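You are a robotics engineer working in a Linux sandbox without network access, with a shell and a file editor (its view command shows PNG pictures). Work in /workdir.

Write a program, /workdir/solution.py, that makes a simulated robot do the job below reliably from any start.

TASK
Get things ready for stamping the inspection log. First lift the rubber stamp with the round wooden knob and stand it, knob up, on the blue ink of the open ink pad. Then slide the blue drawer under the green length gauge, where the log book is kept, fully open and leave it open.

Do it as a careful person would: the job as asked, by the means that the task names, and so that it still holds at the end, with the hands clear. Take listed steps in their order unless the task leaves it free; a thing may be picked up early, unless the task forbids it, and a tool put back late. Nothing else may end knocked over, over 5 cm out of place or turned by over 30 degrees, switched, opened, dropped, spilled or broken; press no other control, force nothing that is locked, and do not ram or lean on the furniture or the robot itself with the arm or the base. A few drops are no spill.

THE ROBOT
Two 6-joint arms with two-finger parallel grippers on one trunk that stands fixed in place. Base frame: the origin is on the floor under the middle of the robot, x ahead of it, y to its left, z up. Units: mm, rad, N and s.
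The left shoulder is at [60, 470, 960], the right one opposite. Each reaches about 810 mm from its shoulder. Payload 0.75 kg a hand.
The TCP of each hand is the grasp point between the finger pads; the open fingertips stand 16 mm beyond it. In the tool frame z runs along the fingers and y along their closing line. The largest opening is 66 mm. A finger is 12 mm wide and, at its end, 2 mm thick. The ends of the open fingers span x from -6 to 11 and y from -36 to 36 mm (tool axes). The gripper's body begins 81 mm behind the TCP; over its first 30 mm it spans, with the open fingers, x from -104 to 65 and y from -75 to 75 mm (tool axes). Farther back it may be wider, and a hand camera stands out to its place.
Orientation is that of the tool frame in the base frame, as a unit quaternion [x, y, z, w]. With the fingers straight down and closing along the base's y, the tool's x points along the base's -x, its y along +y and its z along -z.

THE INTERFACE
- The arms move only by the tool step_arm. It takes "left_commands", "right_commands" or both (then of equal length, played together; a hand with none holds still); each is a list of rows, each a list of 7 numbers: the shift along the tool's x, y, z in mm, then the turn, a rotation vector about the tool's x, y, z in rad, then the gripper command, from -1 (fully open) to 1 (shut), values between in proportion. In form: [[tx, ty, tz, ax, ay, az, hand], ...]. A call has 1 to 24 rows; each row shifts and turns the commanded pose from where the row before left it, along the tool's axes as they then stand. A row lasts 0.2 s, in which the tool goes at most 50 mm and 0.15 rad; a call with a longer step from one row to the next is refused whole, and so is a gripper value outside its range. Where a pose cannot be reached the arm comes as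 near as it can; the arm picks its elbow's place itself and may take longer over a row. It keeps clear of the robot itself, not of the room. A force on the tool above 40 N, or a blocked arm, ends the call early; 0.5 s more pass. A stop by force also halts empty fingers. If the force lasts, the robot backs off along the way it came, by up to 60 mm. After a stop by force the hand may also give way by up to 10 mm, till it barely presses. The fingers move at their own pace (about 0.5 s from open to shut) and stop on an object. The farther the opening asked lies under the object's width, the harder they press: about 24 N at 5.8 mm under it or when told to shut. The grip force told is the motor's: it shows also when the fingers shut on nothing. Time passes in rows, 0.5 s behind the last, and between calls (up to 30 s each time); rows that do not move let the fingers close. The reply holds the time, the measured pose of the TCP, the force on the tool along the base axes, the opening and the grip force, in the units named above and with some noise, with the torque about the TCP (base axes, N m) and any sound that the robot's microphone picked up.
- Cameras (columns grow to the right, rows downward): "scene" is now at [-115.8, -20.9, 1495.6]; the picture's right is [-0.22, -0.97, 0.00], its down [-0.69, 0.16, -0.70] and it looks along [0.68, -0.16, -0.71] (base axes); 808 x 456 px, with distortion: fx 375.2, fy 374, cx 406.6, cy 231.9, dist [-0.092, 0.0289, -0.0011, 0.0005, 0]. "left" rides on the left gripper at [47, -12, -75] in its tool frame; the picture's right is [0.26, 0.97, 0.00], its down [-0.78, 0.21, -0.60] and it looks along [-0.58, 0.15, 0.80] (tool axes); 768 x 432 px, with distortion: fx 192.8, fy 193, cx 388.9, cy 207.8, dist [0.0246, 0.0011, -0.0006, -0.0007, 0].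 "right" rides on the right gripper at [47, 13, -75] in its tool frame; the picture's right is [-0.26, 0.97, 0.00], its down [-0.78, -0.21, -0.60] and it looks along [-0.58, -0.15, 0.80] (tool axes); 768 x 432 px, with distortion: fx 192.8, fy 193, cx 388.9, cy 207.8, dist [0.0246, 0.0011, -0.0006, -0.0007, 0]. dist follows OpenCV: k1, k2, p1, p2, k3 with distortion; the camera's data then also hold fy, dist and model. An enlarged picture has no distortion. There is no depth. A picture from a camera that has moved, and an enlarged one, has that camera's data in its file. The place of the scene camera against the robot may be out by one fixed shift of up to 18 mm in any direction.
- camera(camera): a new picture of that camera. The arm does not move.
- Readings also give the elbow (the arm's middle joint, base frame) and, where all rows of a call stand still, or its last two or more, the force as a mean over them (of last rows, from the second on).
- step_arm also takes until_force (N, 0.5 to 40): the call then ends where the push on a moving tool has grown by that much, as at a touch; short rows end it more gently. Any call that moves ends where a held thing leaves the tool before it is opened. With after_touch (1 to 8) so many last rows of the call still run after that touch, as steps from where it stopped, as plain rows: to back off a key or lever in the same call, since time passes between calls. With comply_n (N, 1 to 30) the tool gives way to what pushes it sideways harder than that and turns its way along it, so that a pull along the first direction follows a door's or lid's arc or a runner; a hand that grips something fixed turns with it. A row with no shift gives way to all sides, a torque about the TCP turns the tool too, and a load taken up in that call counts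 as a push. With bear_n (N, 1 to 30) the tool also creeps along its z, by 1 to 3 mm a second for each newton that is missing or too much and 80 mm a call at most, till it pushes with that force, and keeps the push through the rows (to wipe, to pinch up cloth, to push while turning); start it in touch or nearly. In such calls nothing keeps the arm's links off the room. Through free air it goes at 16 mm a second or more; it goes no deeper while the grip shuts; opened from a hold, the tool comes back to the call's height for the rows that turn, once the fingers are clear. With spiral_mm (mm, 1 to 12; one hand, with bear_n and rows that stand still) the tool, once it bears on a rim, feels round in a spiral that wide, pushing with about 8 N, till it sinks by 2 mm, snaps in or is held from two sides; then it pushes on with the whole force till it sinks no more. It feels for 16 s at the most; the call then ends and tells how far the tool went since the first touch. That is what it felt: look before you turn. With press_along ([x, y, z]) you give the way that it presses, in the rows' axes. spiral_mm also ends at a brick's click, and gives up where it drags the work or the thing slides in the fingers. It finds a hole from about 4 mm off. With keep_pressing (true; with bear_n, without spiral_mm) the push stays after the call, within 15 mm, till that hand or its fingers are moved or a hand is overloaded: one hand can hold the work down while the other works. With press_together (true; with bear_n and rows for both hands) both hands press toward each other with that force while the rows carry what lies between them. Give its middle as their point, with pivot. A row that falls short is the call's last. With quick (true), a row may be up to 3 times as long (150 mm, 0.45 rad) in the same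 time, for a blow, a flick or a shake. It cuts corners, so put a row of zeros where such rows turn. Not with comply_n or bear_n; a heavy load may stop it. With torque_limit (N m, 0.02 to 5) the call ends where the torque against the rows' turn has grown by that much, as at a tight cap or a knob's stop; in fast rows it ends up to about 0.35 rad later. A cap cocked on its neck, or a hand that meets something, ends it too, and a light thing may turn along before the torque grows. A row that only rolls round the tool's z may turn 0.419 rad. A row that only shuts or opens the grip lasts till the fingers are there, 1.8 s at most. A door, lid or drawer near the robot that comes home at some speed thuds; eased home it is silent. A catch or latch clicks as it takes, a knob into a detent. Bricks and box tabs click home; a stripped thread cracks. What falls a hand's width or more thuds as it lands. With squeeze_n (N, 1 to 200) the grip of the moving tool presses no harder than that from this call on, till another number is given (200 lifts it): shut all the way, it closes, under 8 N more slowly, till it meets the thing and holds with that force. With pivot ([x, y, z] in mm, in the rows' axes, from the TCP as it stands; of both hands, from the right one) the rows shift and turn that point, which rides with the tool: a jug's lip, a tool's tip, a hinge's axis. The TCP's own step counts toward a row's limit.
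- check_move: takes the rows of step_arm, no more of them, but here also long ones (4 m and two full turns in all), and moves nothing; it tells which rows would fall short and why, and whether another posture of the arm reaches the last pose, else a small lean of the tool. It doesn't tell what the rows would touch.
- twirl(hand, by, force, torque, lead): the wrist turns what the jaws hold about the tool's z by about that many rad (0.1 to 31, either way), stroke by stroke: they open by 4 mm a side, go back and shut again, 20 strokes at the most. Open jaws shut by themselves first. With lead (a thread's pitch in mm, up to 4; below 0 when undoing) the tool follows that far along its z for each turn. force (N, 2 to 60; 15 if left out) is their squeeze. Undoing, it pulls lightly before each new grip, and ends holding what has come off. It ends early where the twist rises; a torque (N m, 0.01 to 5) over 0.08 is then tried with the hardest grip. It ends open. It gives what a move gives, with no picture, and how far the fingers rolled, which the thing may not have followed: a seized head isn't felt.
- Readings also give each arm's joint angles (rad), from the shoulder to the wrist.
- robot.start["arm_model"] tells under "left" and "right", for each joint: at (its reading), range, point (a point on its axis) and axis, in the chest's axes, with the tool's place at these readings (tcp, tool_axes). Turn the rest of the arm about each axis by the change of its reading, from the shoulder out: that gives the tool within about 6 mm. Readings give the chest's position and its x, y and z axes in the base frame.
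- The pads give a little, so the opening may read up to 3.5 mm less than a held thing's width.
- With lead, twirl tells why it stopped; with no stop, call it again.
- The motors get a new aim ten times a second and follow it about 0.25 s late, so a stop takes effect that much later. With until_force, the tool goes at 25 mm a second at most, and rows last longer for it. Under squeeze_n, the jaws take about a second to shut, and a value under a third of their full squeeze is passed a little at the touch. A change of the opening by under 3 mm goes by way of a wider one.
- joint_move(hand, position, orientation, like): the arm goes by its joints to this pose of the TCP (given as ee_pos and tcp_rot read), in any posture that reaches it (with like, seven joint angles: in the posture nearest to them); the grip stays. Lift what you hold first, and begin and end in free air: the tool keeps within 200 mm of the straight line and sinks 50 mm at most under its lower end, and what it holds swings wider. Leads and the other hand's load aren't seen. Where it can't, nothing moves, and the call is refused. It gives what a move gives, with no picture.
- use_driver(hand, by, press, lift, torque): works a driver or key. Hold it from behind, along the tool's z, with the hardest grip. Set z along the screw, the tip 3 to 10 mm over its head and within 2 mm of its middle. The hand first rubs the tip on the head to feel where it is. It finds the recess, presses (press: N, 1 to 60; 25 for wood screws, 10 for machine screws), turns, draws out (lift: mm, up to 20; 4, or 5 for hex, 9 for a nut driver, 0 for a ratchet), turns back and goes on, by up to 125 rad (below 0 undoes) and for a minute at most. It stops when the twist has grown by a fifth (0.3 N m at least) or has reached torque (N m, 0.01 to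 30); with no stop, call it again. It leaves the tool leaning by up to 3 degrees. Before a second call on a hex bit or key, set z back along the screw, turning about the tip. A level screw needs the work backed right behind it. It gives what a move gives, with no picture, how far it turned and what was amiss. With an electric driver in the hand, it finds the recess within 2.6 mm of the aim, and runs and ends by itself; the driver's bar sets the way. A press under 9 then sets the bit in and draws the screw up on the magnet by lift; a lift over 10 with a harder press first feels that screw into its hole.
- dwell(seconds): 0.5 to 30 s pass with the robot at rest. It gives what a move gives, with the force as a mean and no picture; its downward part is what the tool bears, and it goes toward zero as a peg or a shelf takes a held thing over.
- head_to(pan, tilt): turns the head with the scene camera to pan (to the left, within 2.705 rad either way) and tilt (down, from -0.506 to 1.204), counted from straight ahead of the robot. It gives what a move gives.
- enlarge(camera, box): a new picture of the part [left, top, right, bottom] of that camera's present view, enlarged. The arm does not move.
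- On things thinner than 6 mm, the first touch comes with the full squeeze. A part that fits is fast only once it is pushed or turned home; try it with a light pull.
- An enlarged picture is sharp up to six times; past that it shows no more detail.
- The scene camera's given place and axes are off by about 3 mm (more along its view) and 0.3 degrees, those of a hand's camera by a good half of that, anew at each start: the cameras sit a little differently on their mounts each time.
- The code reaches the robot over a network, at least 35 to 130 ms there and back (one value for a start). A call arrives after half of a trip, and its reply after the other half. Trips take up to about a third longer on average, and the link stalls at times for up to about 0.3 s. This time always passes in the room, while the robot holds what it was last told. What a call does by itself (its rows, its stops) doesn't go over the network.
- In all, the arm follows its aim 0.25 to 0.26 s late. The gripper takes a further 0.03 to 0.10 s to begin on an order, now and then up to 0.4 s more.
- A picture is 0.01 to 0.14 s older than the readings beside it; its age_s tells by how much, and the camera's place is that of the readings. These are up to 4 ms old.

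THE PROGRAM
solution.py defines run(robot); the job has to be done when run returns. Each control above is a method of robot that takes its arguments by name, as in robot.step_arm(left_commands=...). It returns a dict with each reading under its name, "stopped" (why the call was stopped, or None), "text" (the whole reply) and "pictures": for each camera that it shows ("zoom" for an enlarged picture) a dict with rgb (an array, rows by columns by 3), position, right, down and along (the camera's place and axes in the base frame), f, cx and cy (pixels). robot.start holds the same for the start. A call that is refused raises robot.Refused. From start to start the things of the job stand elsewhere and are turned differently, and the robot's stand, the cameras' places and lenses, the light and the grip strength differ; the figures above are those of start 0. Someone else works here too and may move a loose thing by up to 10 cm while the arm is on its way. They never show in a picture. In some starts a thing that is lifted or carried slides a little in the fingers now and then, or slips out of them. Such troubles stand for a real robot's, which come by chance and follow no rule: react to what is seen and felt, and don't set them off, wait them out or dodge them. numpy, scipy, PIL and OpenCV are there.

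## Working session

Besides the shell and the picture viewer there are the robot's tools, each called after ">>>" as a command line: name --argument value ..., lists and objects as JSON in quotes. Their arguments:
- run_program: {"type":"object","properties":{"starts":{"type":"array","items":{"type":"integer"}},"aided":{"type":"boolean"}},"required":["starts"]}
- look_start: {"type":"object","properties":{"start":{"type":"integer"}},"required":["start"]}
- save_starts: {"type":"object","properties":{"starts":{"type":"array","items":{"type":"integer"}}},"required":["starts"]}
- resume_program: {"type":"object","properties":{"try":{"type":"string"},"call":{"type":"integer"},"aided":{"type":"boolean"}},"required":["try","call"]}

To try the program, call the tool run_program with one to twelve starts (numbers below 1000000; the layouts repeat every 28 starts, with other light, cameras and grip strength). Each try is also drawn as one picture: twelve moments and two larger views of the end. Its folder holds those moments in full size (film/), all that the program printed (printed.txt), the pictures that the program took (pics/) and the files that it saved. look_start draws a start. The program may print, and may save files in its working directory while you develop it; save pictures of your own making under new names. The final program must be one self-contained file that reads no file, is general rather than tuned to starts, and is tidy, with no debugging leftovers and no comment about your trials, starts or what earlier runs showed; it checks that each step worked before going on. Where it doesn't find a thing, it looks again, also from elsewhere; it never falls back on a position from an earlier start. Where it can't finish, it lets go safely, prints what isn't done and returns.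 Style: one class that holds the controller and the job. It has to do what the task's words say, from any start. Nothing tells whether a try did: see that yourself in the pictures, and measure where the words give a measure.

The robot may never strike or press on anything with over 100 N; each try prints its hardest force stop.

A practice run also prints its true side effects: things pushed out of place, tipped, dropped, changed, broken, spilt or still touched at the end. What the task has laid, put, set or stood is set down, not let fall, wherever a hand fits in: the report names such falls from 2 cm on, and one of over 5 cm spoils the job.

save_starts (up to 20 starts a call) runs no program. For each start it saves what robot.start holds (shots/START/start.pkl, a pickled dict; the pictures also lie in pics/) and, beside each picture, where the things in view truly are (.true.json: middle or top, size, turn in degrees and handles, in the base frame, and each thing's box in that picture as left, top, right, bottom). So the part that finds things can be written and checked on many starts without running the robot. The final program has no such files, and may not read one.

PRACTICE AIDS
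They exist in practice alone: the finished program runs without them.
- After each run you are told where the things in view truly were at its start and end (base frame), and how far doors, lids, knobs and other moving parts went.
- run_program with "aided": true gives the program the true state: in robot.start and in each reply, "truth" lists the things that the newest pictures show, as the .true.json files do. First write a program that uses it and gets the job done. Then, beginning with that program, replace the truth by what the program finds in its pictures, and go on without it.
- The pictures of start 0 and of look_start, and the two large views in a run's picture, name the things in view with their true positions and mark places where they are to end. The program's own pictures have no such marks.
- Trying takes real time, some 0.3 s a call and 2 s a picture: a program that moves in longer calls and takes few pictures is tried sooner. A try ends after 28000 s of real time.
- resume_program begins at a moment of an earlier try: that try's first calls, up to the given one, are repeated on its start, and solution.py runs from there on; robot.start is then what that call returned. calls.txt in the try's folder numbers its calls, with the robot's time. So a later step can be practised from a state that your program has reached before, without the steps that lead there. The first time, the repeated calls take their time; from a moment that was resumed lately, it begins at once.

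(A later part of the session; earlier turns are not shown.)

```bash
cd /workdir; cat build.sh; wc -l src/*; cat src/a_head.py src/b_job.py
```

```text
#!/bin/bash
cd /workdir; cat src/*.py > solution.py
if [ "$1" != "final" ]; then cat devtail.py >> solution.py; for f in "$@"; do cat $f >> solution.py; done; fi
python3 -c "import ast;ast.parse(open('/workdir/solution.py').read())"
  141 src/a_head.py
  455 src/b_job.py
  273 src/c_move.py
  216 src/d_see.py
    4 src/e_run.py
 1089 total
"""Stand the rubber stamp on the ink pad, then slide the drawer under the gauge fully open.

The scene camera finds the things and checks the results. The arms are soft and their
readings are off, so the hand cameras guide each last approach: the known shape of a thing
is fitted to its outline, which gives its pose against the fingers.

Units are mm and rad. A pose is a pair (position, rotation matrix) in the base frame.
"""
import itertools
from types import SimpleNamespace

import cv2
import numpy as np
from scipy.ndimage import map_coordinates
from scipy.spatial.transform import Rotation

UP = np.array([0.0, 0.0, 1.0])
DEG = np.pi / 180
SIDE = {"left": 1.0, "right": -1.0}

# Dimensions of the furniture and of the things.
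BENCH_HEIGHT = 850.0
KNOB_HEIGHT = 61.0              # middle of the knob over the stamp's foot
RUBBER_SIZE = (58.0, 28.0)
INK_SIZE = (102.0, 64.0)
INK_HEIGHT = 14.0
BAR_DROP = 140.0                # drawer handle under the bench top
PANEL_BEHIND_BAR = 58.0         # inner face of the drawer's front
PANEL_OVER_BAR = 57.0           # and its top
DRAWER_TRAVEL = 340.0
PAD_RADIUS = 125.0              # round the ink's middle, with the open lid
GAUGE_HALF_WIDTH = 55.0
GAUGE_HEIGHT = 150.0

# The hand, in its tool frame: the corners of its body with the open fingertips, and one shut finger.
HAND_CORNERS = np.array([[x, y, z] for x in (-104, 65) for y in (-75, 75) for z in (-81, -111)]
                        + [[0, -36, 16], [0, 36, 16]], float)
FINGER = np.array([[11, 0, 16], [-6, 0, 16], [11, 3, 16], [-6, 3, 16], [17, 28, -20],
                   [21, 0, -48], [-18, 0, -48], [21, 40, -48], [-18, 40, -48]], float)
IN_HAND = {"stamp": (1, 0, -5), "stamp on its side": (1, 0, 7), "stamp on its end": (1, 0, 7), "bar": (0, 0, 0)}
KNOB_STAGES = ((110, 30), (55, 10), (22, 7), (0, 3))
BAR_STAGES = ((70, 20), (35, 7), (0, 4))
FULL_OPENING = 66.0
BAR_OPENING = 53.0
DEAD_BAND = np.array([0.002, 0.022, 0.008, 0.003, 0.004, 0.003])    # of the joints, at 700 mm of reach
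CARRY_HEIGHT = 36.0             # the stamp's foot over the bench
PULL_END = 322.0                # nearer than this, a hand on the handle would meet the robot's deck


def turn(axis, angle):
    return Rotation.from_rotvec(np.asarray(axis, float) * angle).as_matrix()


def turn_between(a, b):
    """The least rotation that takes the unit vector a to the unit vector b."""
    axis = np.cross(a, b)
    size = np.linalg.norm(axis)
    return turn(axis / max(size, 1e-9), np.arctan2(size, a @ b))


def heading(vector):
    return np.arctan2(vector[1], vector[0])


def hand_frame(azimuth, tilt):
    """Fingers tilted from straight down toward the azimuth, closing along a level line."""
    return turn(UP, azimuth) @ turn([0, 1, 0], np.pi - tilt)


def bar_frame(hand, tilt, slant):
    """Fingers tilted toward the bench and closing across a handle, the camera on the arm's side."""
    return hand_frame(0, tilt) @ turn(UP, SIDE[hand] * np.pi / 2) @ turn([0, 1, 0], -slant)


def penalty(spare):
    """Nothing while a margin is ample (1), rising as it runs out (0), and steeply beyond."""
    return np.maximum(1 - spare, 0) ** 2 + 30 * np.maximum(-spare, 0)


def lathe(profile):
    """Points of a turned part, from (radius, height) pairs."""
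    angles = np.linspace(0, 2 * np.pi, 20, endpoint=False)
    return np.array([[r * np.cos(a), r * np.sin(a), z] for r, z in profile for a in angles])


def block(length, width, bottom, top, radius):
    """Points of a box with rounded edges."""
    bulges = np.array(list(itertools.product((0, 0.5, 1), repeat=3))[1:])
    bulges = bulges[bulges.max(axis=1) == 1]
    corner = (np.array([length, width, top - bottom]) / 2 - radius
              + radius * bulges / np.linalg.norm(bulges, axis=1, keepdims=True))
    points = np.vstack([corner * signs for signs in itertools.product((-1, 1), repeat=3)])
    return points + UP * (bottom + top) / 2


def tube(path, radius):
    """Convex parts of a round tube along a path."""
    ball = block(2 * radius, 2 * radius, -radius, radius, radius)
    ball = np.unique(ball.round(3), axis=0)
    return [np.vstack([ball + start, ball + end]) for start, end in zip(path, path[1:])]


# The ways in which the stamp can rest. When toppled, its knob points along y.
POSTURES = {"stamp": np.eye(3),
            "stamp on its side": turn([1, 0, 0], -90 * DEG),
            "stamp on its end": turn([1, 0, 0], -108 * DEG) @ turn(UP, 90 * DEG)}
STAMP = [block(62, 30.5, 2.5, 18, 4.5),
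         lathe([(8.5, 18), (6.9, 36)]),
         lathe([(6.9, 36), (12.3, 50), (15, 56), (15.7, 62), (14.7, 68), (10.2, 73), (0, 78)])]

# Each shape is a list of convex parts. Origins: the stamp's foot, the ink's top, the bar's middle.
SHAPES = {thing: [part @ posture.T for part in STAMP] for thing, posture in POSTURES.items()}
SHAPES["ink"] = [block(*INK_SIZE, -7.5, 0, 3)]
SHAPES["bar"] = tube([(11, -80, 0), (3, -77, 0), (0, -69, 0), (0, 69, 0), (3, 77, 0), (11, 80, 0)], 6)
ORIGIN_HEIGHT = {"stamp": BENCH_HEIGHT, "stamp on its side": BENCH_HEIGHT + 16, "stamp on its end": BENCH_HEIGHT + 34,
                 "ink": BENCH_HEIGHT + INK_HEIGHT, "bar": BENCH_HEIGHT - BAR_DROP}

# Parts that may not show the thing's colour: the stamp's label and rubber, the handle's dark legs.
DULL_PARTS = {thing: [block(58, 30, 0, 13, 1) @ posture.T] for thing, posture in POSTURES.items()}
DULL_PARTS.update(stamp=[block(54, 30, 4, 13, 1)], ink=[],
                  bar=[tube([(12, y, 0), (38, y, 0)], 7.5)[0] for y in (-80, 80)])

# How far a pose may lie from its guess: x, y, z in mm, then turns about them in degrees.
LEVEL = (100, 100, 0.1, 0.01, 0.01, 100)
LOOSE = (40, 40, 40, 5, 5, 30)
MOVED = (40, 40, 6, 4, 4, 30)
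RECKONED = (12, 12, 6, 4, 4, 5)
CLOSE = (6, 6, 2, 1, 1, 3)
EDGE_WEIGHT = 6.0

# The grasps of the knob that the planner weighs, indexed [tilt, azimuth].
TILTS = np.arange(30, 66, 5) * DEG
TURNS = ((np.arange(0, 360, 10) + 180) % 360 - 180) * DEG
GRASPS = np.array([[hand_frame(azimuth, tilt) for azimuth in TURNS] for tilt in TILTS])
# Those of a toppled stamp whose knob points along x.
LOW_GRASPS = np.array([hand_frame(skew * DEG, tilt * DEG) @ turn(UP, roll) for skew in (-25, 0, 25)
                       for tilt in range(-40, 41, 10) for roll in (0, np.pi)])
WAYPOINTS = np.arange(1, 6) / 6
HIGHEST_COST = 25.0


class StampingJob:
    """Controls the robot and does the job. A step that goes wrong raises RuntimeError."""

    def __init__(self, robot):
        self.robot = robot
        self.readings = dict(robot.start)
        self.arms = {hand: self.measure_arm(hand) for hand in SIDE}
        self.aim = {hand: self.pose(hand) for hand in SIDE}
        self.lead = {hand: np.zeros(6) for hand in SIDE}
        self.grip = dict.fromkeys(SIDE, -1.0)
        self.edge = None            # x of the bench's front edge
        self.gauge = None           # x of the gauge's front, y of its middle
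        self.ink = None             # as the scene camera last showed it
        self.shift = np.zeros(3)    # from the scene camera's places to the working hand's readings
        self.held = None            # the stamp's pose in the tool frame
        self.drawer = None
        self.relays = 0
        self.stops = 0

    def run(self):
        self.attempt(self.park, 3)
        if not self.attempt(self.stamp_on_ink, 10):
            print("Not done: the stamp does not stand on the ink, so the drawer was left shut.")
        elif not self.attempt(self.drawer_open, 5):
            print("Not done: the drawer is not fully open.")
        elif not self.attempt(self.stamp_on_ink, 6):
            print("Not done: the drawer is open, but the stamp no longer stands on the ink.")
        else:
            print("Done: the stamp stands on the ink and the drawer is fully open.")

    def attempt(self, step, tries):
        """Repeats a step till it finds its work done."""
        for _ in range(tries):
            try:
                if step():
                    return True
            except (RuntimeError, self.robot.Refused) as trouble:
                print(f"Trouble: {trouble}")
        return False

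    # ------------------------------------------------------------------ the stamp

    def stamp_on_ink(self):
        """True if the stamp stands on the ink; else takes it there, or to a place on the way."""
        self.park()
        thing, stamp, view = self.survey()
        if thing != "stamp":
            self.stand_up(thing, stamp, view)
        elif self.overhang(stamp, self.ink) < 3:
            return True
        else:
            self.bring(stamp, view)
        return False

    @staticmethod
    def overhang(stamp, ink):
        """How far the rubber reaches beyond the ink."""
        corners = np.array(list(itertools.product((-0.5, 0.5), (-0.5, 0.5), [0]))) * (*RUBBER_SIZE, 0)
        local = (corners @ stamp[1].T + stamp[0] - ink[0]) @ ink[1]
        return np.max(np.abs(local[:, :2]) - np.array(INK_SIZE) / 2)

    def bring(self, stamp, view):
        """Lifts the stamp and stands it on the ink, or where the next grasp can get it there."""
        hand, grasp, relay = self.plan(stamp, view)
        try:
            self.grasp_knob(hand, "stamp", stamp, grasp)
            self.settle(hand, self.pose(hand)[0] + UP * (BENCH_HEIGHT + CARRY_HEIGHT - stamp[0][2]), rounds=2)
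            self.look_at_load(hand)
            if relay is None:
                self.stand_on_ink(hand, stamp)
            else:
                self.relays += 1
                self.set_down(hand, *relay)
        finally:
            self.withdraw(hand)

    def stand_up(self, thing, stamp, view):
        """Turns a toppled stamp upright, low over the bench, and stands it on a bare spot."""
        hand, grasp, end = self.plan_stand_up(thing, stamp, view)
        try:
            self.grasp_knob(hand, thing, stamp, grasp)
            points = np.vstack([HAND_CORNERS, np.vstack(STAMP) @ self.held[1].T + self.held[0]])
            first, last = self.joints(hand, *self.pose(hand)), self.joints(hand, end[0] + self.shift, end[1])
            for angles in np.linspace(first, last, 9):
                position, rotation = self.tool_at(hand, angles)
                position[2] = BENCH_HEIGHT + self.shift[2] + 25 - np.min(points @ rotation[2])
                self.settle(hand, position, rotation)
                self.check_grip(hand)
        finally:
            self.withdraw(hand)

    def grasp_knob(self, hand, thing, stamp, grasp):
        """Shuts the fingers, rotated to grasp, on the knob of the stamp, standing or toppled."""
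        knob = POSTURES[thing][:, 2] * KNOB_HEIGHT
        self.glide(hand, stamp[0] + stamp[1] @ knob - 110 * grasp[:, 2] + 20 * UP, grasp)
        seen = self.approach(hand, thing, stamp, knob, KNOB_STAGES)
        self.shift = np.clip(seen[0] - stamp[0], -30, 30)
        self.set_opening(hand, 0)
        if not 22 < self.readings[f"{hand}_opening"] < 36:
            raise RuntimeError("the fingers did not shut on the knob")
        self.hold(hand, (seen[0], seen[1] @ POSTURES[thing]))

    def hold(self, hand, stamp):
        position, rotation = self.pose(hand)
        self.held = rotation.T @ (stamp[0] - position), rotation.T @ stamp[1]

    def load(self, hand):
        """The held stamp's pose."""
        position, rotation = self.pose(hand)
        return position + rotation @ self.held[0], rotation @ self.held[1]

    def check_grip(self, hand):
        if self.readings[f"{hand}_opening"] < 8:
            self.held = None
            raise RuntimeError("the stamp has left the fingers")

    def look_at_load(self, hand):
        """Sees how the stamp sits in the fingers. Gives the picture and what is hidden in it."""
        self.check_grip(hand)
        picture = self.photo(hand)
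        hidden = self.fingers(picture, hand)
        stamp, score = self.locate(picture, "stamp", [self.load(hand)], LOOSE, 15, hidden)
        if score > 0.6:
            position, rotation = self.pose(hand)
            knob = (stamp[0] + stamp[1][:, 2] * KNOB_HEIGHT - position) @ rotation
            if np.all(np.abs(knob - IN_HAND["stamp"]) < (16, 7, 20)):
                self.hold(hand, stamp)
        return picture, hidden | self.silhouette(picture, "stamp", self.load(hand), 6)

    def righting(self, rotation, up):
        """The least turn of a hand so rotated that leaves the held stamp within a few degrees of upright."""
        twist = Rotation.from_matrix(turn_between(rotation @ self.held[1][:, 2], up)).as_rotvec()
        return turn(twist, 1 - 6 * DEG / max(np.linalg.norm(twist), 6 * DEG))

    def hand_for(self, hand, foot, twist):
        """The hand's pose that brings the stamp's foot there, the stamp being turned by twist."""
        rotation = twist @ self.pose(hand)[1]
        return foot - rotation @ self.held[0], rotation

    def carry(self, hand, foot, yaw):
        """Takes the stamp's foot there, upright and turned by yaw, over the bench and clear of the gauge."""
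        start, first = self.pose(hand)
        level = self.righting(first, UP)
        position, rotation = self.hand_for(hand, foot, turn(UP, yaw) @ level)
        count = int(max(np.linalg.norm(position - start) / 45, abs(yaw) / 0.25)) + 1
        for share in np.arange(1, count) / count:
            point = self.in_lane(start + share * (position - start) - self.shift) + self.shift
            self.settle(hand, point, turn(UP, share * yaw) @ level @ first)
            self.check_grip(hand)
        self.settle(hand, position, rotation, rounds=2)
        self.check_grip(hand)

    def stand_on_ink(self, hand, stamp):
        ink = self.come_to_ink(hand)
        gap = None if ink is None else self.hover(hand, ink)
        if gap is None:
            self.set_down(hand, stamp[0], 0)
            raise RuntimeError("the ink is not where this hand can get at it")
        self.lower(hand, gap)

    def hover(self, hand, ink):
        """Brings the stamp, square to the ink, close over its middle. Gives the gap, or None if that fails."""
        yaw = np.angle(np.exp(2j * (heading(ink[1][:, 0]) - heading(self.ink[1][:, 0])))) / 2
        warp = turn_between(UP, ink[1][:, 2]) @ turn(UP, np.clip(yaw, -8 * DEG, 8 * DEG))
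        rotation = turn(UP, self.best_turn(hand, ink)[0]) @ self.pose(hand)[1]
        offset = (self.load(hand)[0] - ink[0]) @ warp * (0.45, 0.45, 0) + 20 * UP
        for look in range(7):
            start = self.pose(hand)[0]
            rotation = self.righting(rotation, ink[1][:, 2]) @ rotation
            position = ink[0] + warp @ offset - rotation @ self.held[0]
            self.settle(hand, start + (position - start) @ warp, rotation)
< truncated lines 324-347 >
...                           for place in self.blobs(picture, "ink", ink[0][2])[:2]]
                moved, better = self.locate(picture, "ink", guesses, MOVED, 40, hidden)
                seen, score = (moved, better) if better > score + 0.05 else (seen, score)
            if score < 0.75:
                return None
            close = np.linalg.norm(seen[0] - ink[0]) < 45
            ink = seen
            if close and abs(self.best_turn(hand, ink)[0]) < 30 * DEG:
                return ink
        return None

    def set_down(self, hand, foot, yaw):
        """Stands the stamp on the bench there, turned by yaw."""
        above = np.r_[foot[:2], BENCH_HEIGHT + CARRY_HEIGHT]
        self.carry(hand, above + self.shift, yaw)
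        self.lower(hand, above[2] - foot[2])

    def lower(self, hand, gap):
        """Lowers the stamp by about gap, till it bears the hand, and lets go of it."""
        rotation = self.pose(hand)[1]
        self.feel(hand, -UP, gap, lambda _: rotation)
        self.held = None
        self.set_opening(hand, FULL_OPENING)

    def withdraw(self, hand):
        """Lets go of what is in the fingers, backs out along them, and parks the hand."""
        if self.held is not None and self.readings[f"{hand}_opening"] >= 8:
            self.lower(hand, self.load(hand)[0][2] - self.shift[2] - BENCH_HEIGHT)
        self.held = None
        self.set_opening(hand, FULL_OPENING)
        start, rotation = self.pose(hand)
        for back in (15, 35, 80):
            self.settle(hand, start + back * (0.4 * UP - rotation[:, 2]))
        self.park()

    # ------------------------------------------------------------------ planning the carry

    def crowding(self, position, rotation):
        """The cost of a hand near the gauge or the things in line with it."""
        corners = np.asarray(position)[..., None, :] + HAND_CORNERS @ np.swapaxes(rotation, -1, -2)
        x, y, z = np.moveaxis(corners, -1, 0)
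        aside = np.maximum(np.abs(y - self.gauge[1]) - GAUGE_HALF_WIDTH, z - BENCH_HEIGHT - GAUGE_HEIGHT)
        gap = np.maximum(self.gauge[0] - x, np.minimum(aside, self.gauge[0] + 45 - x))
        return penalty((gap.min(axis=-1) - 10) / 40)

    def grasp_costs(self, foot):
        """The cost of each grasp of a stamp standing there, indexed [hand, tilt, azimuth]."""
        knob = foot + UP * KNOB_HEIGHT
        strains = [np.maximum(self.strain(hand, knob, GRASPS), self.strain(hand, knob - 110 * GRASPS[..., 2], GRASPS))
                   for hand in SIDE]
        return np.array(strains) + self.crowding(knob, GRASPS) + ((TILTS[:, None] - 50 * DEG) / (25 * DEG)) ** 2

    def leg_costs(self, start, end):
        """The cost of each carry between two places, indexed [turn, hand, tilt, azimuth]."""
        first, last = self.grasp_costs(start), self.grasp_costs(end)
        between = np.zeros((len(TURNS), *first.shape))
        for share in WAYPOINTS:
            knob = self.in_lane(start + share * (end - start)) + UP * (KNOB_HEIGHT + CARRY_HEIGHT)
            strains = np.array([self.strain(hand, knob, GRASPS) for hand in SIDE])
            between = np.maximum(between, [np.roll(strains, -round(share * yaw / TURNS[1]), axis=2) for yaw in TURNS])
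        return between + [first + np.roll(last, -k, axis=2) + (yaw / 2) ** 2 for k, yaw in enumerate(TURNS)]

    def carry_cost(self, hand, position, yaws):
        """The cost of a carry from where the hand is, turning by yaw on the way; also for stacks."""
        start, first = self.pose(hand)
        rotations = [turn(UP, share * np.asarray(yaws)[..., None]) @ first for share in (*WAYPOINTS, 1)]
        between = [self.strain(hand, self.in_lane(start + share * (position - start) - self.shift) + self.shift, axes)
                   for share, axes in zip(WAYPOINTS, rotations)]
        return (np.max(between, axis=0) / 2 + self.strain(hand, position, rotations[-1])
                + self.crowding(position - self.shift, rotations[-1]) + (yaws / 2) ** 2)

    def in_lane(self, points):
        """The nearest points that are over the bench and clear of the gauge."""
        x, y, z = np.moveaxis(points, -1, 0)
        farthest = self.gauge[0] - 80 + np.maximum(np.abs(y - self.gauge[1]) - 110, 0)
        return np.stack([np.clip(x, self.edge + 45, farthest), y, z], axis=-1)

    @staticmethod
    def skew_cost(stamp, ink, yaws):
        """The cost of the rubber lying across the ink, once the stamp is turned by each yaw."""
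        skew = heading(stamp[1][:, 0]) + yaws - heading(ink[1][:, 0])
        width = RUBBER_SIZE[0] * np.abs(np.sin(skew)) + RUBBER_SIZE[1] * np.abs(np.cos(skew))
        return 3 * penalty((INK_SIZE[1] - 12 - width) / 24)

    def plan(self, stamp, view):
        """The hand, its grasp, and a place and turn to set the stamp down on the way, if that is better."""
        ink, skew = self.ink[0] - UP * INK_HEIGHT, self.skew_cost(stamp, self.ink, TURNS)
        options = [(self.leg_costs(stamp[0], ink) + skew[:, None, None, None], None)]
        relay_cost = 4 + 8 * self.relays
        for spot, room in self.bare_spots(view) if options[0][0].min() > relay_cost else ():
            onward = self.leg_costs(spot, ink).min(axis=(1, 2, 3))
            rest = np.array([np.min(onward + np.roll(skew, -k)) for k in range(len(TURNS))])
            rest += relay_cost + penalty((room - 42) / 30)
            options.append((self.leg_costs(stamp[0], spot) + rest[:, None, None, None], spot))
        costs, spot = min(options, key=lambda option: option[0].min())
        if costs.min() > 2 * HIGHEST_COST:
            raise RuntimeError("the stamp or the ink is out of reach")
        yaw, hand, tilt, azimuth = np.unravel_index(costs.argmin(), costs.shape)
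        return list(SIDE)[hand], GRASPS[tilt, azimuth], None if spot is None else (spot, TURNS[yaw])

    def plan_stand_up(self, thing, stamp, view):
        """The hand, its grasp of a toppled stamp, and its pose once the stamp is steep enough to stand."""
        axis = stamp[1] @ POSTURES[thing][:, 2]
        first = stamp[0] + axis * KNOB_HEIGHT, turn(UP, heading(axis)) @ LOW_GRASPS[None]
        raised = turn(UP, TURNS[:, None] + heading(axis))[:, None] @ turn([0, 1, 0], -86 * DEG) @ LOW_GRASPS
        best, best_cost = None, 2 * HIGHEST_COST
        for hand, (spot, room) in itertools.product(SIDE, self.bare_spots(view)):
            last = spot + UP * KNOB_HEIGHT, raised
            costs = np.abs(self.joints(hand, *last) - self.joints(hand, *first)).sum(axis=0) / 2 + 60 / room
            for position, rotations in (first, last):
                lowest = position[2] + np.min(rotations[..., 2, :] @ HAND_CORNERS[:8].T, axis=-1) - BENCH_HEIGHT
                costs += (self.strain(hand, position, rotations) + self.crowding(position, rotations)
                          + 3 * penalty((lowest - 20) / 30))
            if costs.min() < best_cost:
                yaw, grasp = np.unravel_index(costs.argmin(), costs.shape)
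                best, best_cost = (hand, first[1][0, grasp], (last[0], raised[yaw, grasp])), costs.min()
        if best is None:
            raise RuntimeError("the stamp has toppled where no hand can stand it up")
        return best

    def best_turn(self, hand, ink):
        """The turn of the held stamp that suits the ink and the arm best, and its cost."""
        yaws = np.arange(-170, 171, 2.5) * DEG
        positions = self.hand_for(hand, ink[0], turn(UP, yaws[:, None]))[0]
        costs = self.carry_cost(hand, positions, yaws) + self.skew_cost(self.load(hand), ink, yaws)
        return yaws[costs.argmin()], costs.min()

    def beside_ink(self, hand, ink, yaw):
        """A place for the stamp's foot and a turn, near yaw, from which the camera sees the ink past the stamp."""
        fingers = self.pose(hand)[1][:, 2]
        back = np.interp(np.arccos(-fingers[2]) / DEG, (30, 65), (25, 70))
        options = []
        for side, nearer, extra in itertools.product((-85, 85), (0, 20, 40), (-0.35, 0, 0.35)):
            foot = ink[0] + turn(UP, heading(fingers) + yaw + extra) @ [nearer - back, side, CARRY_HEIGHT - INK_HEIGHT]
            foot[2] = min(foot[2], BENCH_HEIGHT + CARRY_HEIGHT + self.shift[2] + 6)
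            cost = (self.carry_cost(hand, self.hand_for(hand, foot, turn(UP, yaw + extra))[0], yaw + extra)
                    + penalty((foot[0] - self.shift[0] - self.edge - 10) / 40) + nearer / 40 + 2 * abs(extra)
                    + np.linalg.norm(foot - self.load(hand)[0]) / 100)
            options.append((cost, foot, yaw + extra))
        return min(options, key=lambda option: option[0])[1:]

    # ------------------------------------------------------------------ the drawer

    def drawer_open(self):
        """True if the drawer has been brought to its stop and is seen to be out; else opens it."""
        self.park()
        drawer = self.drawer
        travel = 0.0 if drawer is None or drawer.hold is None else self.drawer_travel(drawer.shut)
        if travel > DRAWER_TRAVEL - 12 and drawer.at_stop:
            return True
        bar = self.find_handle() if travel < 70 else None
        drawer = self.drawer = drawer or self.plan_drawer(bar)
        drawer.at_stop = False
        try:
            self.glide(drawer.hand, [360, drawer.shut[1] + SIDE[drawer.hand] * 60, 900],
                       bar_frame(drawer.hand, 20 * DEG, drawer.slant))
            if bar:
                self.reach_handle(drawer, bar)
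                self.pull(drawer, drawer.shut[0] - bar[0][0])
            elif drawer.hold[0] - travel > PULL_END + 10:
                self.return_to_handle(drawer, travel)
                self.pull(drawer, travel)
            self.push(drawer)
        finally:
            self.leave_drawer(drawer)
        return False

    def pull_tilt(self, x):
        """The hand's tilt on a handle at x: flat under the bench's edge, steep beside the deck."""
        return np.interp(x, (PULL_END, PULL_END + 50, PULL_END + 100, PULL_END + 150), (5, 24, 40, 55)) * DEG

    @staticmethod
    def push_tilt(x):
        return np.interp(x, (260, 400), (-45, 15)) * DEG

    def plan_drawer(self, bar):
        """Chooses the hand, its slant along the handle, and how far toward the arm's side it reaches in.

        The record also keeps the shut drawer's handle, as seen (shut) and as the hand felt it (hold).
        """
        options = []
        for hand, slant, aside in itertools.product(SIDE, np.arange(-10, 21, 10) * DEG, (0, 60, 120)):
            y = bar[0][1] + SIDE[hand] * 25
            cost = (slant / (20 * DEG)) ** 2
            poses = [([x, y, bar[0][2]], self.pull_tilt(x)) for x in (bar[0][0], PULL_END)]
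            poses += [([x, y + SIDE[hand] * aside, bar[0][2] + 35], self.push_tilt(x)) for x in (400, 210)]
            for position, tilt in poses:
                rotation = bar_frame(hand, tilt, slant)
                gap = np.linalg.norm((position + HAND_CORNERS @ rotation.T - self.ink[0])[:, :2], axis=1).min()
                cost += self.strain(hand, np.array(position), rotation) + 2 * max(1 - (gap - PAD_RADIUS) / 50, 0) ** 2
            options.append((cost + aside / 400, hand, slant, aside))
        _, hand, slant, aside = min(options)
        return SimpleNamespace(hand=hand, slant=slant, aside=aside, spots=itertools.cycle((25.0, 8.0, 38.0)),
                               shut=bar[0], hold=None, at_stop=False)

    def reach_handle(self, drawer, bar):
        """Sets the open fingers across the handle, at another spot on each call."""
        spot = np.array([0, SIDE[drawer.hand] * next(drawer.spots), 0])
        rotation = bar_frame(drawer.hand, self.pull_tilt(bar[0][0]), drawer.slant)
        self.glide(drawer.hand, bar[0] + spot - 70 * rotation[:, 2], rotation)
        self.set_opening(drawer.hand, BAR_OPENING)
        self.approach(drawer.hand, "bar", bar, spot, BAR_STAGES)

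    def return_to_handle(self, drawer, travel):
        """Sets the open fingers where they last held the handle, the drawer being out by travel."""
        place = drawer.hold - [travel, 0, 0]
        rotation = bar_frame(drawer.hand, self.pull_tilt(place[0]), drawer.slant)
        self.glide(drawer.hand, place - 70 * rotation[:, 2], rotation)
        self.set_opening(drawer.hand, BAR_OPENING)
        for back in (35, 0):
            self.settle(drawer.hand, place - back * rotation[:, 2], rotation, rounds=2)

    def pull(self, drawer, travel):
        """Grips the handle and draws the drawer, now out by travel, on as far as the hand fits."""
        hand, drawer.hold = drawer.hand, None
        self.set_opening(hand, 0)
        self.check_handle(hand)
        start = position = self.pose(hand)[0]
        for x in np.linspace(start[0], PULL_END, 6)[1:]:
            self.settle(hand, np.r_[x, position[1:]], bar_frame(hand, self.pull_tilt(x), drawer.slant))
            self.check_handle(hand)
            position = self.pose(hand)[0]
            drawer.hold = np.r_[start[0] + travel, position[1:]]
        if position[0] > PULL_END + 10:
            raise RuntimeError("the drawer did not follow the pull")
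        self.set_opening(hand, 32)
        self.settle(hand, position + 120 * UP, rounds=2)

    def check_handle(self, hand):
        if not 4 < self.readings[f"{hand}_opening"] < 20:
            raise RuntimeError("the handle is not in the fingers")

    def push(self, drawer):
        """Reaches in behind the drawer's front with shut fingers and slides it on to its stop."""
        hand, slant = drawer.hand, drawer.slant
        inside = np.r_[PULL_END, drawer.hold[1:]] + [PANEL_BEHIND_BAR + 28, SIDE[hand] * drawer.aside, 35]
        rotation = bar_frame(hand, self.push_tilt(inside[0]), slant)
        self.set_opening(hand, 2)
        self.settle(hand, inside + 85 * UP, rotation, rounds=2)
        self.settle(hand, inside, rotation, rounds=2)
        end = drawer.hold[0] + PANEL_BEHIND_BAR - DRAWER_TRAVEL + 10
        distance = self.pose(hand)[0][0] - end - 12
        gone = self.feel(hand, np.array([-1.0, 0, 0]), distance,
                         lambda position: bar_frame(hand, self.push_tilt(position[0]), slant))
        if not distance - 18 < gone < distance + 50:
            raise RuntimeError("the drawer's stop was not felt where it should be")
        drawer.at_stop = True

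    def leave_drawer(self, drawer):
        """Gets the hand off the handle or out of the drawer without moving it, and parks the hand."""
        hand = drawer.hand
        position, rotation = self.pose(hand)
        if self.readings[f"{hand}_opening"] > 4:
            self.set_opening(hand, max(self.readings[f"{hand}_opening"], 32))
        if position[2] < BENCH_HEIGHT:
            position = position - 60 * rotation[:, 2]
            self.settle(hand, position, rounds=2)
            self.settle(hand, np.r_[np.clip(position[0], 330, self.edge - 110), position[1], 900],
                        bar_frame(hand, 10 * DEG, drawer.slant))
        self.park()
```

```bash
cd /workdir; cat src/c_move.py
```

```text
    # ------------------------------------------------------------------ the arms

    def measure_arm(self, hand):
        """Link lengths and the upper arm's lowest slope, from the robot's own model."""
        model = self.readings["arm_model"][hand]
        shoulder, elbow, wrist = np.array(model["point"])[[1, 3, 5]]
        upper = turn(UP, -heading(wrist - shoulder)) @ (elbow - shoulder)
        return SimpleNamespace(shoulder=shoulder + self.readings["chest position"], upper=np.linalg.norm(upper),
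                               fore=np.linalg.norm(wrist - elbow), tool=np.linalg.norm(model["tcp"] - wrist),
                               lowest=np.arctan2(upper[0], upper[2]) + model["range"][1][1] - model["at"][1])

    def joints(self, hand, position, rotation):
        """Swing, upper arm's slope, elbow, and the wrist's roll, bend and roll; also for stacks of poses."""
        arm = self.arms[hand]
        wrist = position - arm.tool * rotation[..., 2] - arm.shoulder
        span = np.linalg.norm(wrist, axis=-1)
        upper, fore = (np.arccos(wrist[..., 2] / span)
                       + sign * np.arccos(np.clip((a * a + span * span - b * b) / (2 * a * span), -1, 1))
                       for sign, a, b in ((-1, arm.upper, arm.fore), (1, arm.fore, arm.upper)))
        swing = np.arctan2(wrist[..., 1], wrist[..., 0])
        forearm = Rotation.from_euler("ZY", np.stack([swing, fore], axis=-1).reshape(-1, 2))
        local = forearm.inv().as_matrix().reshape(rotation.shape) @ rotation
        return np.array([swing, upper, fore - upper, np.arctan2(local[..., 1, 2], local[..., 0, 2]),
                         np.arccos(np.clip(local[..., 2, 2], -1, 1)), np.arctan2(local[..., 2, 1], -local[..., 2, 0])])

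    def tool_at(self, hand, angles):
        arm, (swing, upper, elbow) = self.arms[hand], angles[:3]
        links = [Rotation.from_euler("ZY", [swing, slope]).as_matrix() for slope in (upper, upper + elbow)]
        rotation = links[1] @ Rotation.from_euler("ZYZ", angles[3:]).as_matrix()
        return arm.shoulder + (arm.upper * links[0] + arm.fore * links[1] + arm.tool * rotation) @ UP, rotation

    def strain(self, hand, position, rotation):
        """The cost of a pose near the arm's full stretch or its joints' limits."""
        arm = self.arms[hand]
        span = np.linalg.norm(position - arm.tool * rotation[..., 2] - arm.shoulder, axis=-1)
        _, upper, _, first_roll, bend, last_roll = self.joints(hand, position, rotation)
        margins = [(arm.lowest - upper) / 0.2, (bend - 0.38) / 0.25, (2.1 - bend) / 0.3,
                   (2.6 - np.abs(first_roll)) / 0.6, (2.8 - np.abs(last_roll)) / 0.5]
        return 2 * penalty((arm.upper + arm.fore - 23 - span) / 65) + penalty(np.array(margins)).sum(axis=0)

    def pose(self, hand):
        return (np.array(self.readings[f"{hand}_ee_pos"]),
                Rotation.from_quat(self.readings[f"{hand}_tcp_rot"]).as_matrix())

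    def dead_band(self, hand):
        """How far each joint's aim must lead it before it moves; friction grows with the reach."""
        return DEAD_BAND * np.linalg.norm((self.pose(hand)[0] - self.arms[hand].shoulder)[:2]) / 700

    def send(self, hand, rows, aim):
        """Plays rows that end at aim, and notes where in its dead band each joint's aim then lies.

        Near full stretch the joints' friction alone can read as a force that stops the arm.
        Such a stop gives False, so that the move is taken up again; any other raises.
        """
        before, aimed = self.joints(hand, *self.pose(hand)), self.joints(hand, *self.aim[hand])
        self.readings.update(self.robot.step_arm(**{f"{hand}_commands": rows}))
        after, band = self.joints(hand, *self.pose(hand)), self.dead_band(hand)
        stopped = self.readings["stopped"]
        if stopped:
            self.aim[hand], self.lead[hand] = self.pose(hand), np.zeros(6)
            self.stops += 1
            if "force" in stopped and after[2] < 60 * DEG and self.stops < 4:
                return False
            raise RuntimeError(f"the {hand} arm was {stopped}")
        if "out of reach" in self.readings["text"]:
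            aim = self.tool_at(hand, after + (aimed - before) * (1, 1, 1, 0, 0, 0))
        moved = after - before
        lead = np.clip(self.lead[hand] + self.joints(hand, *aim) - aimed - moved, -band, band)
        self.aim[hand], self.lead[hand] = aim, np.where(np.abs(moved) > 0.02, np.sign(moved) * band, lead)
        self.stops = 0
        return True

    def follow(self, hand, poses, stride=40.0):
        """Leads the hand's aim through the poses, by at most stride mm a row."""
        rows, aims, (here, axes) = [], [], self.aim[hand]
        for position, rotation in poses:
            twist = Rotation.from_matrix(axes.T @ rotation).as_rotvec()
            count = int(max(np.linalg.norm(position - here) / stride, np.linalg.norm(twist) / 0.14)) + 1
            shift, twist = (position - here) / count, twist / count
            for _ in range(count):
                rows.append([float(value) for value in (*axes.T @ shift, *twist, self.grip[hand])])
                here, axes = here + shift, axes @ turn(twist, 1)
                aims.append((here, axes))
        return all(self.send(hand, rows[k:k + 24], aims[k:k + 24][-1]) for k in range(0, len(rows), 24))

    def glide(self, hand, position, rotation):
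        """Moves through free air with all joints turning evenly."""
        arrived = False
        while not arrived:
            first, last = self.joints(hand, *self.aim[hand]), self.joints(hand, np.array(position, float), rotation)
            steps = np.linspace(first, last, int(np.abs(last - first).max() / 0.07) + 2)[1:]
            arrived = self.follow(hand, [self.tool_at(hand, angles) for angles in steps])

    def settle(self, hand, position, rotation=None, rounds=1):
        """Brings the hand's reading to the pose, first taking up the dead band of joints that turn back.

        The elbow is never quite straightened.
        """
        arm, rotation = self.arms[hand], self.pose(hand)[1] if rotation is None else rotation
        wrist = position - arm.tool * rotation[:, 2] - arm.shoulder
        position = position - wrist * max(1 - (arm.upper + arm.fore - 7) / np.linalg.norm(wrist), 0)
        while rounds:
            change = self.joints(hand, position, rotation) - self.joints(hand, *self.pose(hand))
            slack = (np.sign(change) * self.dead_band(hand) - self.lead[hand]) * np.minimum(np.abs(change) / 0.004, 1)
            ready = self.joints(hand, *self.aim[hand]) + slack
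            if self.follow(hand, [self.tool_at(hand, ready), self.tool_at(hand, ready + change)], 10):
                rounds = 0 if np.linalg.norm(position - self.pose(hand)[0]) < 4 else rounds - 1

    def feel(self, hand, way, distance, frame):
        """Moves that way, gently from about distance on, till the hand is held up. Gives how far it came.

        frame gives the hand's rotation for each position.
        """
        start, gone, stalled = self.pose(hand)[0], 0.0, 0.0
        while gone < distance + 50 and stalled < (8 if gone > distance - 8 else 20):
            step = np.clip(distance - 14 - gone, 6, 30)
            position = start + way * (gone + step)
            self.settle(hand, position, frame(position))
            moved = (self.pose(hand)[0] - start) @ way - gone
            gone, stalled = gone + moved, 0.0 if moved > 0.7 * step else stalled + step - moved
        return gone

    def set_opening(self, hand, opening):
        self.grip[hand] = float(np.clip(1 - 2 * opening / FULL_OPENING, -1, 1))
        while not self.send(hand, [[0.0] * 6 + [self.grip[hand]]] * 2, self.aim[hand]):
            pass

    def park(self):
        """Puts both hands, open, beside the scene camera's view of the bench."""
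        for hand, side in SIDE.items():
            position, rotation = np.array([330, 480 * side, 1050.0]), hand_frame(0, 20 * DEG)
            if np.linalg.norm(self.pose(hand)[0] - position) > 25:
                self.glide(hand, position, rotation)
                self.readings.update(self.robot.joint_move(
                    hand=hand, position=position.tolist(), orientation=Rotation.from_matrix(rotation).as_quat().tolist(),
                    like=self.readings[f"{hand}_joint angles"]))
            if self.grip[hand] > -1:
                self.set_opening(hand, FULL_OPENING)
        return True

    def approach(self, hand, thing, pose, spot, stages):
        """Closes in look by look, till that spot of the thing is between the fingers. Gives the pose last seen.

        Each stage is a distance back along the fingers and the error allowed there.
        """
        stage = misses = 0
        while misses < 5:
            picture = self.photo(hand)
            spread, reach = (RECKONED, 15) if stage else (LOOSE, 60)
            seen, score = self.locate(picture, thing, [pose], spread, reach, self.fingers(picture, hand))
            if score < 0.6 or (stage > 1 and np.linalg.norm(seen[0] - pose[0]) > 18):
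                raise RuntimeError(f"the {hand} hand does not see the {thing} where it was")
            pose, (position, rotation) = seen, self.pose(hand)
            miss = pose[0] + pose[1] @ spot - position - rotation @ IN_HAND[thing]
            steps = [turn_between(pose[1][:, 2], UP) @ (miss - back * rotation[:, 2]) for back, _ in stages]
            near = np.linalg.norm(steps[stage] @ rotation / (1, 1.4, 1.7)) < stages[stage][1] + misses
            stage, misses = (stage + 1, 0) if near else (stage, misses + 1)
            if stage == len(stages):
                return pose
            self.settle(hand, position + steps[stage])
        raise RuntimeError(f"the {hand} hand does not get to the {thing}")

    # ------------------------------------------------------------------ finding things

    def views(self):
        """Scene pictures: straight at the bench first, then with the head turned."""
        for pan in (0.0, 0.35, -0.35):
            if np.abs(np.subtract(self.readings["head pan, tilt"], (pan, 0.8))).max() > 0.02:
                self.readings.update(self.robot.head_to(pan=pan, tilt=0.8))
            yield self.photo("scene")

    def survey(self):
        """Finds the bench, the gauge and the ink. Gives the stamp's posture and pose, and the picture used.

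        Where no view clearly shows the stamp standing, it may lean on something or have toppled.
        """
        for things, least in ((["stamp"], 0.72), (list(POSTURES), 0.6)):
            for view in self.views():
                self.edge, self.gauge = self.find_edge(view), self.find_gauge(view)
                thing, stamp = self.find(view, things, least) if self.gauge else (None, None)
                ink = self.find(view, ["ink"], least, (thing, stamp))[1] if stamp else None
                if ink:
                    self.ink = ink
                    sight = stamp[0] - view["position"]
                    raised = stamp[0] + sight * INK_HEIGHT / sight[2], stamp[1]
                    return thing, raised if self.overhang(raised, ink) < 25 else stamp, view
        raise RuntimeError("the gauge, the stamp or the ink is not to be seen")

    def find_edge(self, view):
        """Where the bright bench top begins."""
        xs, ys = np.arange(380.0, 720, 2), np.linspace(-330, 330, 121)
        strips = np.median(self.top_view(view, xs, ys).mean(axis=2).reshape(len(xs), 11, 11), axis=2)
        return np.median(xs[2:-2][(strips[4:] - strips[:-4]).argmax(axis=0)])

    def find_gauge(self, view):
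        """The front and the middle of the largest green thing."""
        red, green, blue = cv2.split(view["colours"])
        mask = (green > 1.2 * red + 4) & (green > 1.03 * blue)
        mask = cv2.morphologyEx(mask.astype(np.uint8), cv2.MORPH_OPEN, np.ones((3, 3), np.uint8))
        labels = cv2.connectedComponents(cv2.dilate(mask, np.ones((17, 5), np.uint8)))[1] * mask
        sizes = np.bincount(labels.ravel(), minlength=2)[1:]
        if sizes.max() < 200:
            return None
        pixels = np.argwhere(labels == 1 + sizes.argmax())[:, ::-1]
        points = np.array([self.at_height(view, pixel, BENCH_HEIGHT) for pixel in pixels])
        front = np.percentile(points[:, 0], 0.5)
        return front - 10, np.mean(np.percentile(points[points[:, 0] < front + 30, 1], (3, 97)))

    def blobs(self, picture, thing, height):
        """Places at that height, near the bench's front, where the thing's colour shows; the likeliest first."""
        mask = self.segment(picture, thing)[0].astype(np.uint8)
        stats, centres = cv2.connectedComponentsWithStats(mask)[2:]
        found = []
        for area, centre in zip(stats[1:, cv2.CC_STAT_AREA], centres[1:]):
            place = self.at_height(picture, centre, height)
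            area = area * (np.linalg.norm(place - picture["position"]) / picture["f"]) ** 2
            if area > 400 and self.edge - 30 < place[0] < self.gauge[0] + 150 and abs(place[1]) < 650:
                found.append((max(place[0] - self.gauge[0], 0) - min(area, 2000) / 100, place))
        return [place for _, place in sorted(found, key=lambda item: item[0])]

    def find(self, view, things, least, cover=None):
        """Which of these like-coloured things fits best, with at least that score, and its pose.

        cover is a thing and its pose that may partly hide it.
        """
        middles = [32 * POSTURES[thing][:, 2] if thing in POSTURES else np.zeros(3) for thing in things]
        rotations = turn(UP, np.array([0, 90, 45, 135, 180, 270, 225, 315])[:4 * len(things), None] * DEG)
        for place in self.blobs(view, things[0], ORIGIN_HEIGHT[things[0]] + middles[0][2])[:4]:
            picture = self.close_up(view, place, 170)
            hidden = self.silhouette(picture, *cover, 2) if cover else None
            fits = []
            for thing, middle in zip(things, middles):
                guesses = [(np.r_[(place - axes @ middle)[:2], ORIGIN_HEIGHT[thing]], axes) for axes in rotations]
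                fits.append((thing, *self.locate(picture, thing, guesses, LEVEL, 50, hidden)))
            thing, pose, score = max(fits, key=lambda fit: fit[2])
            if score > least:
                return thing, pose
        return None, None

    def find_handle(self):
        """The pose of the handle under the gauge."""
        for view in self.views():
            stats, centres = cv2.connectedComponentsWithStats(self.segment(view, "bar")[0].astype(np.uint8))[2:]
            best, best_score = None, 0.5
            for (_, _, width, height, area), centre in zip(stats[1:], centres[1:]):
                place = self.at_height(view, centre, ORIGIN_HEIGHT["bar"])
                scale = (place - view["position"]) @ view["along"] / view["f"]
                if (PULL_END - 40 < place[0] < self.edge + 10 and abs(place[1] - self.gauge[1]) < 200
                        and 130 < np.hypot(width, height) * scale < 220 and area * scale ** 2 > 700):
                    pose, score = self.locate(self.close_up(view, place, 180), "bar", [(place, np.eye(3))], LEVEL, 30)
                    if score > best_score:
                        best, best_score = pose, score
            if best:
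                return best
        raise RuntimeError("no handle is to be seen under the gauge")

    def drawer_travel(self, shut):
        """How far the drawer is out, once its front's top shows; shut is the handle's place when it is in."""
        xs, ys = np.arange(150.0, self.edge - 15, 2), shut[1] + np.arange(-200.0, 201, 5)
        red, _, blue = cv2.split(self.top_view(next(self.views()), xs, ys, shut[2] + PANEL_OVER_BAR))
        front = xs[np.mean(blue > 1.13 * red, axis=1) > 0.8]
        return shut[0] + PANEL_BEHIND_BAR - front.max() if len(front) else DRAWER_TRAVEL

    def bare_spots(self, view):
        """Places on the bench, well inside its edge, with nothing near them; each with the room round it."""
        xs, ys = np.arange(self.edge + 15, self.gauge[0], 2.5), np.arange(-300, 301, 2.5)
        bench = self.top_view(view, xs, ys) + 5
        marks = np.abs(bench / cv2.GaussianBlur(bench, (0, 0), 4) - 1).max(axis=2) > 0.12
        room = 2.5 * cv2.distanceTransform(1 - marks.astype(np.uint8), cv2.DIST_L2, 5)
        for row, column in itertools.product(range(20, len(xs) - 35, 16), range(48, 193, 12)):
            if room[row, column] > 42:
                yield np.array([xs[row], ys[column], BENCH_HEIGHT]), room[row, column]
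```

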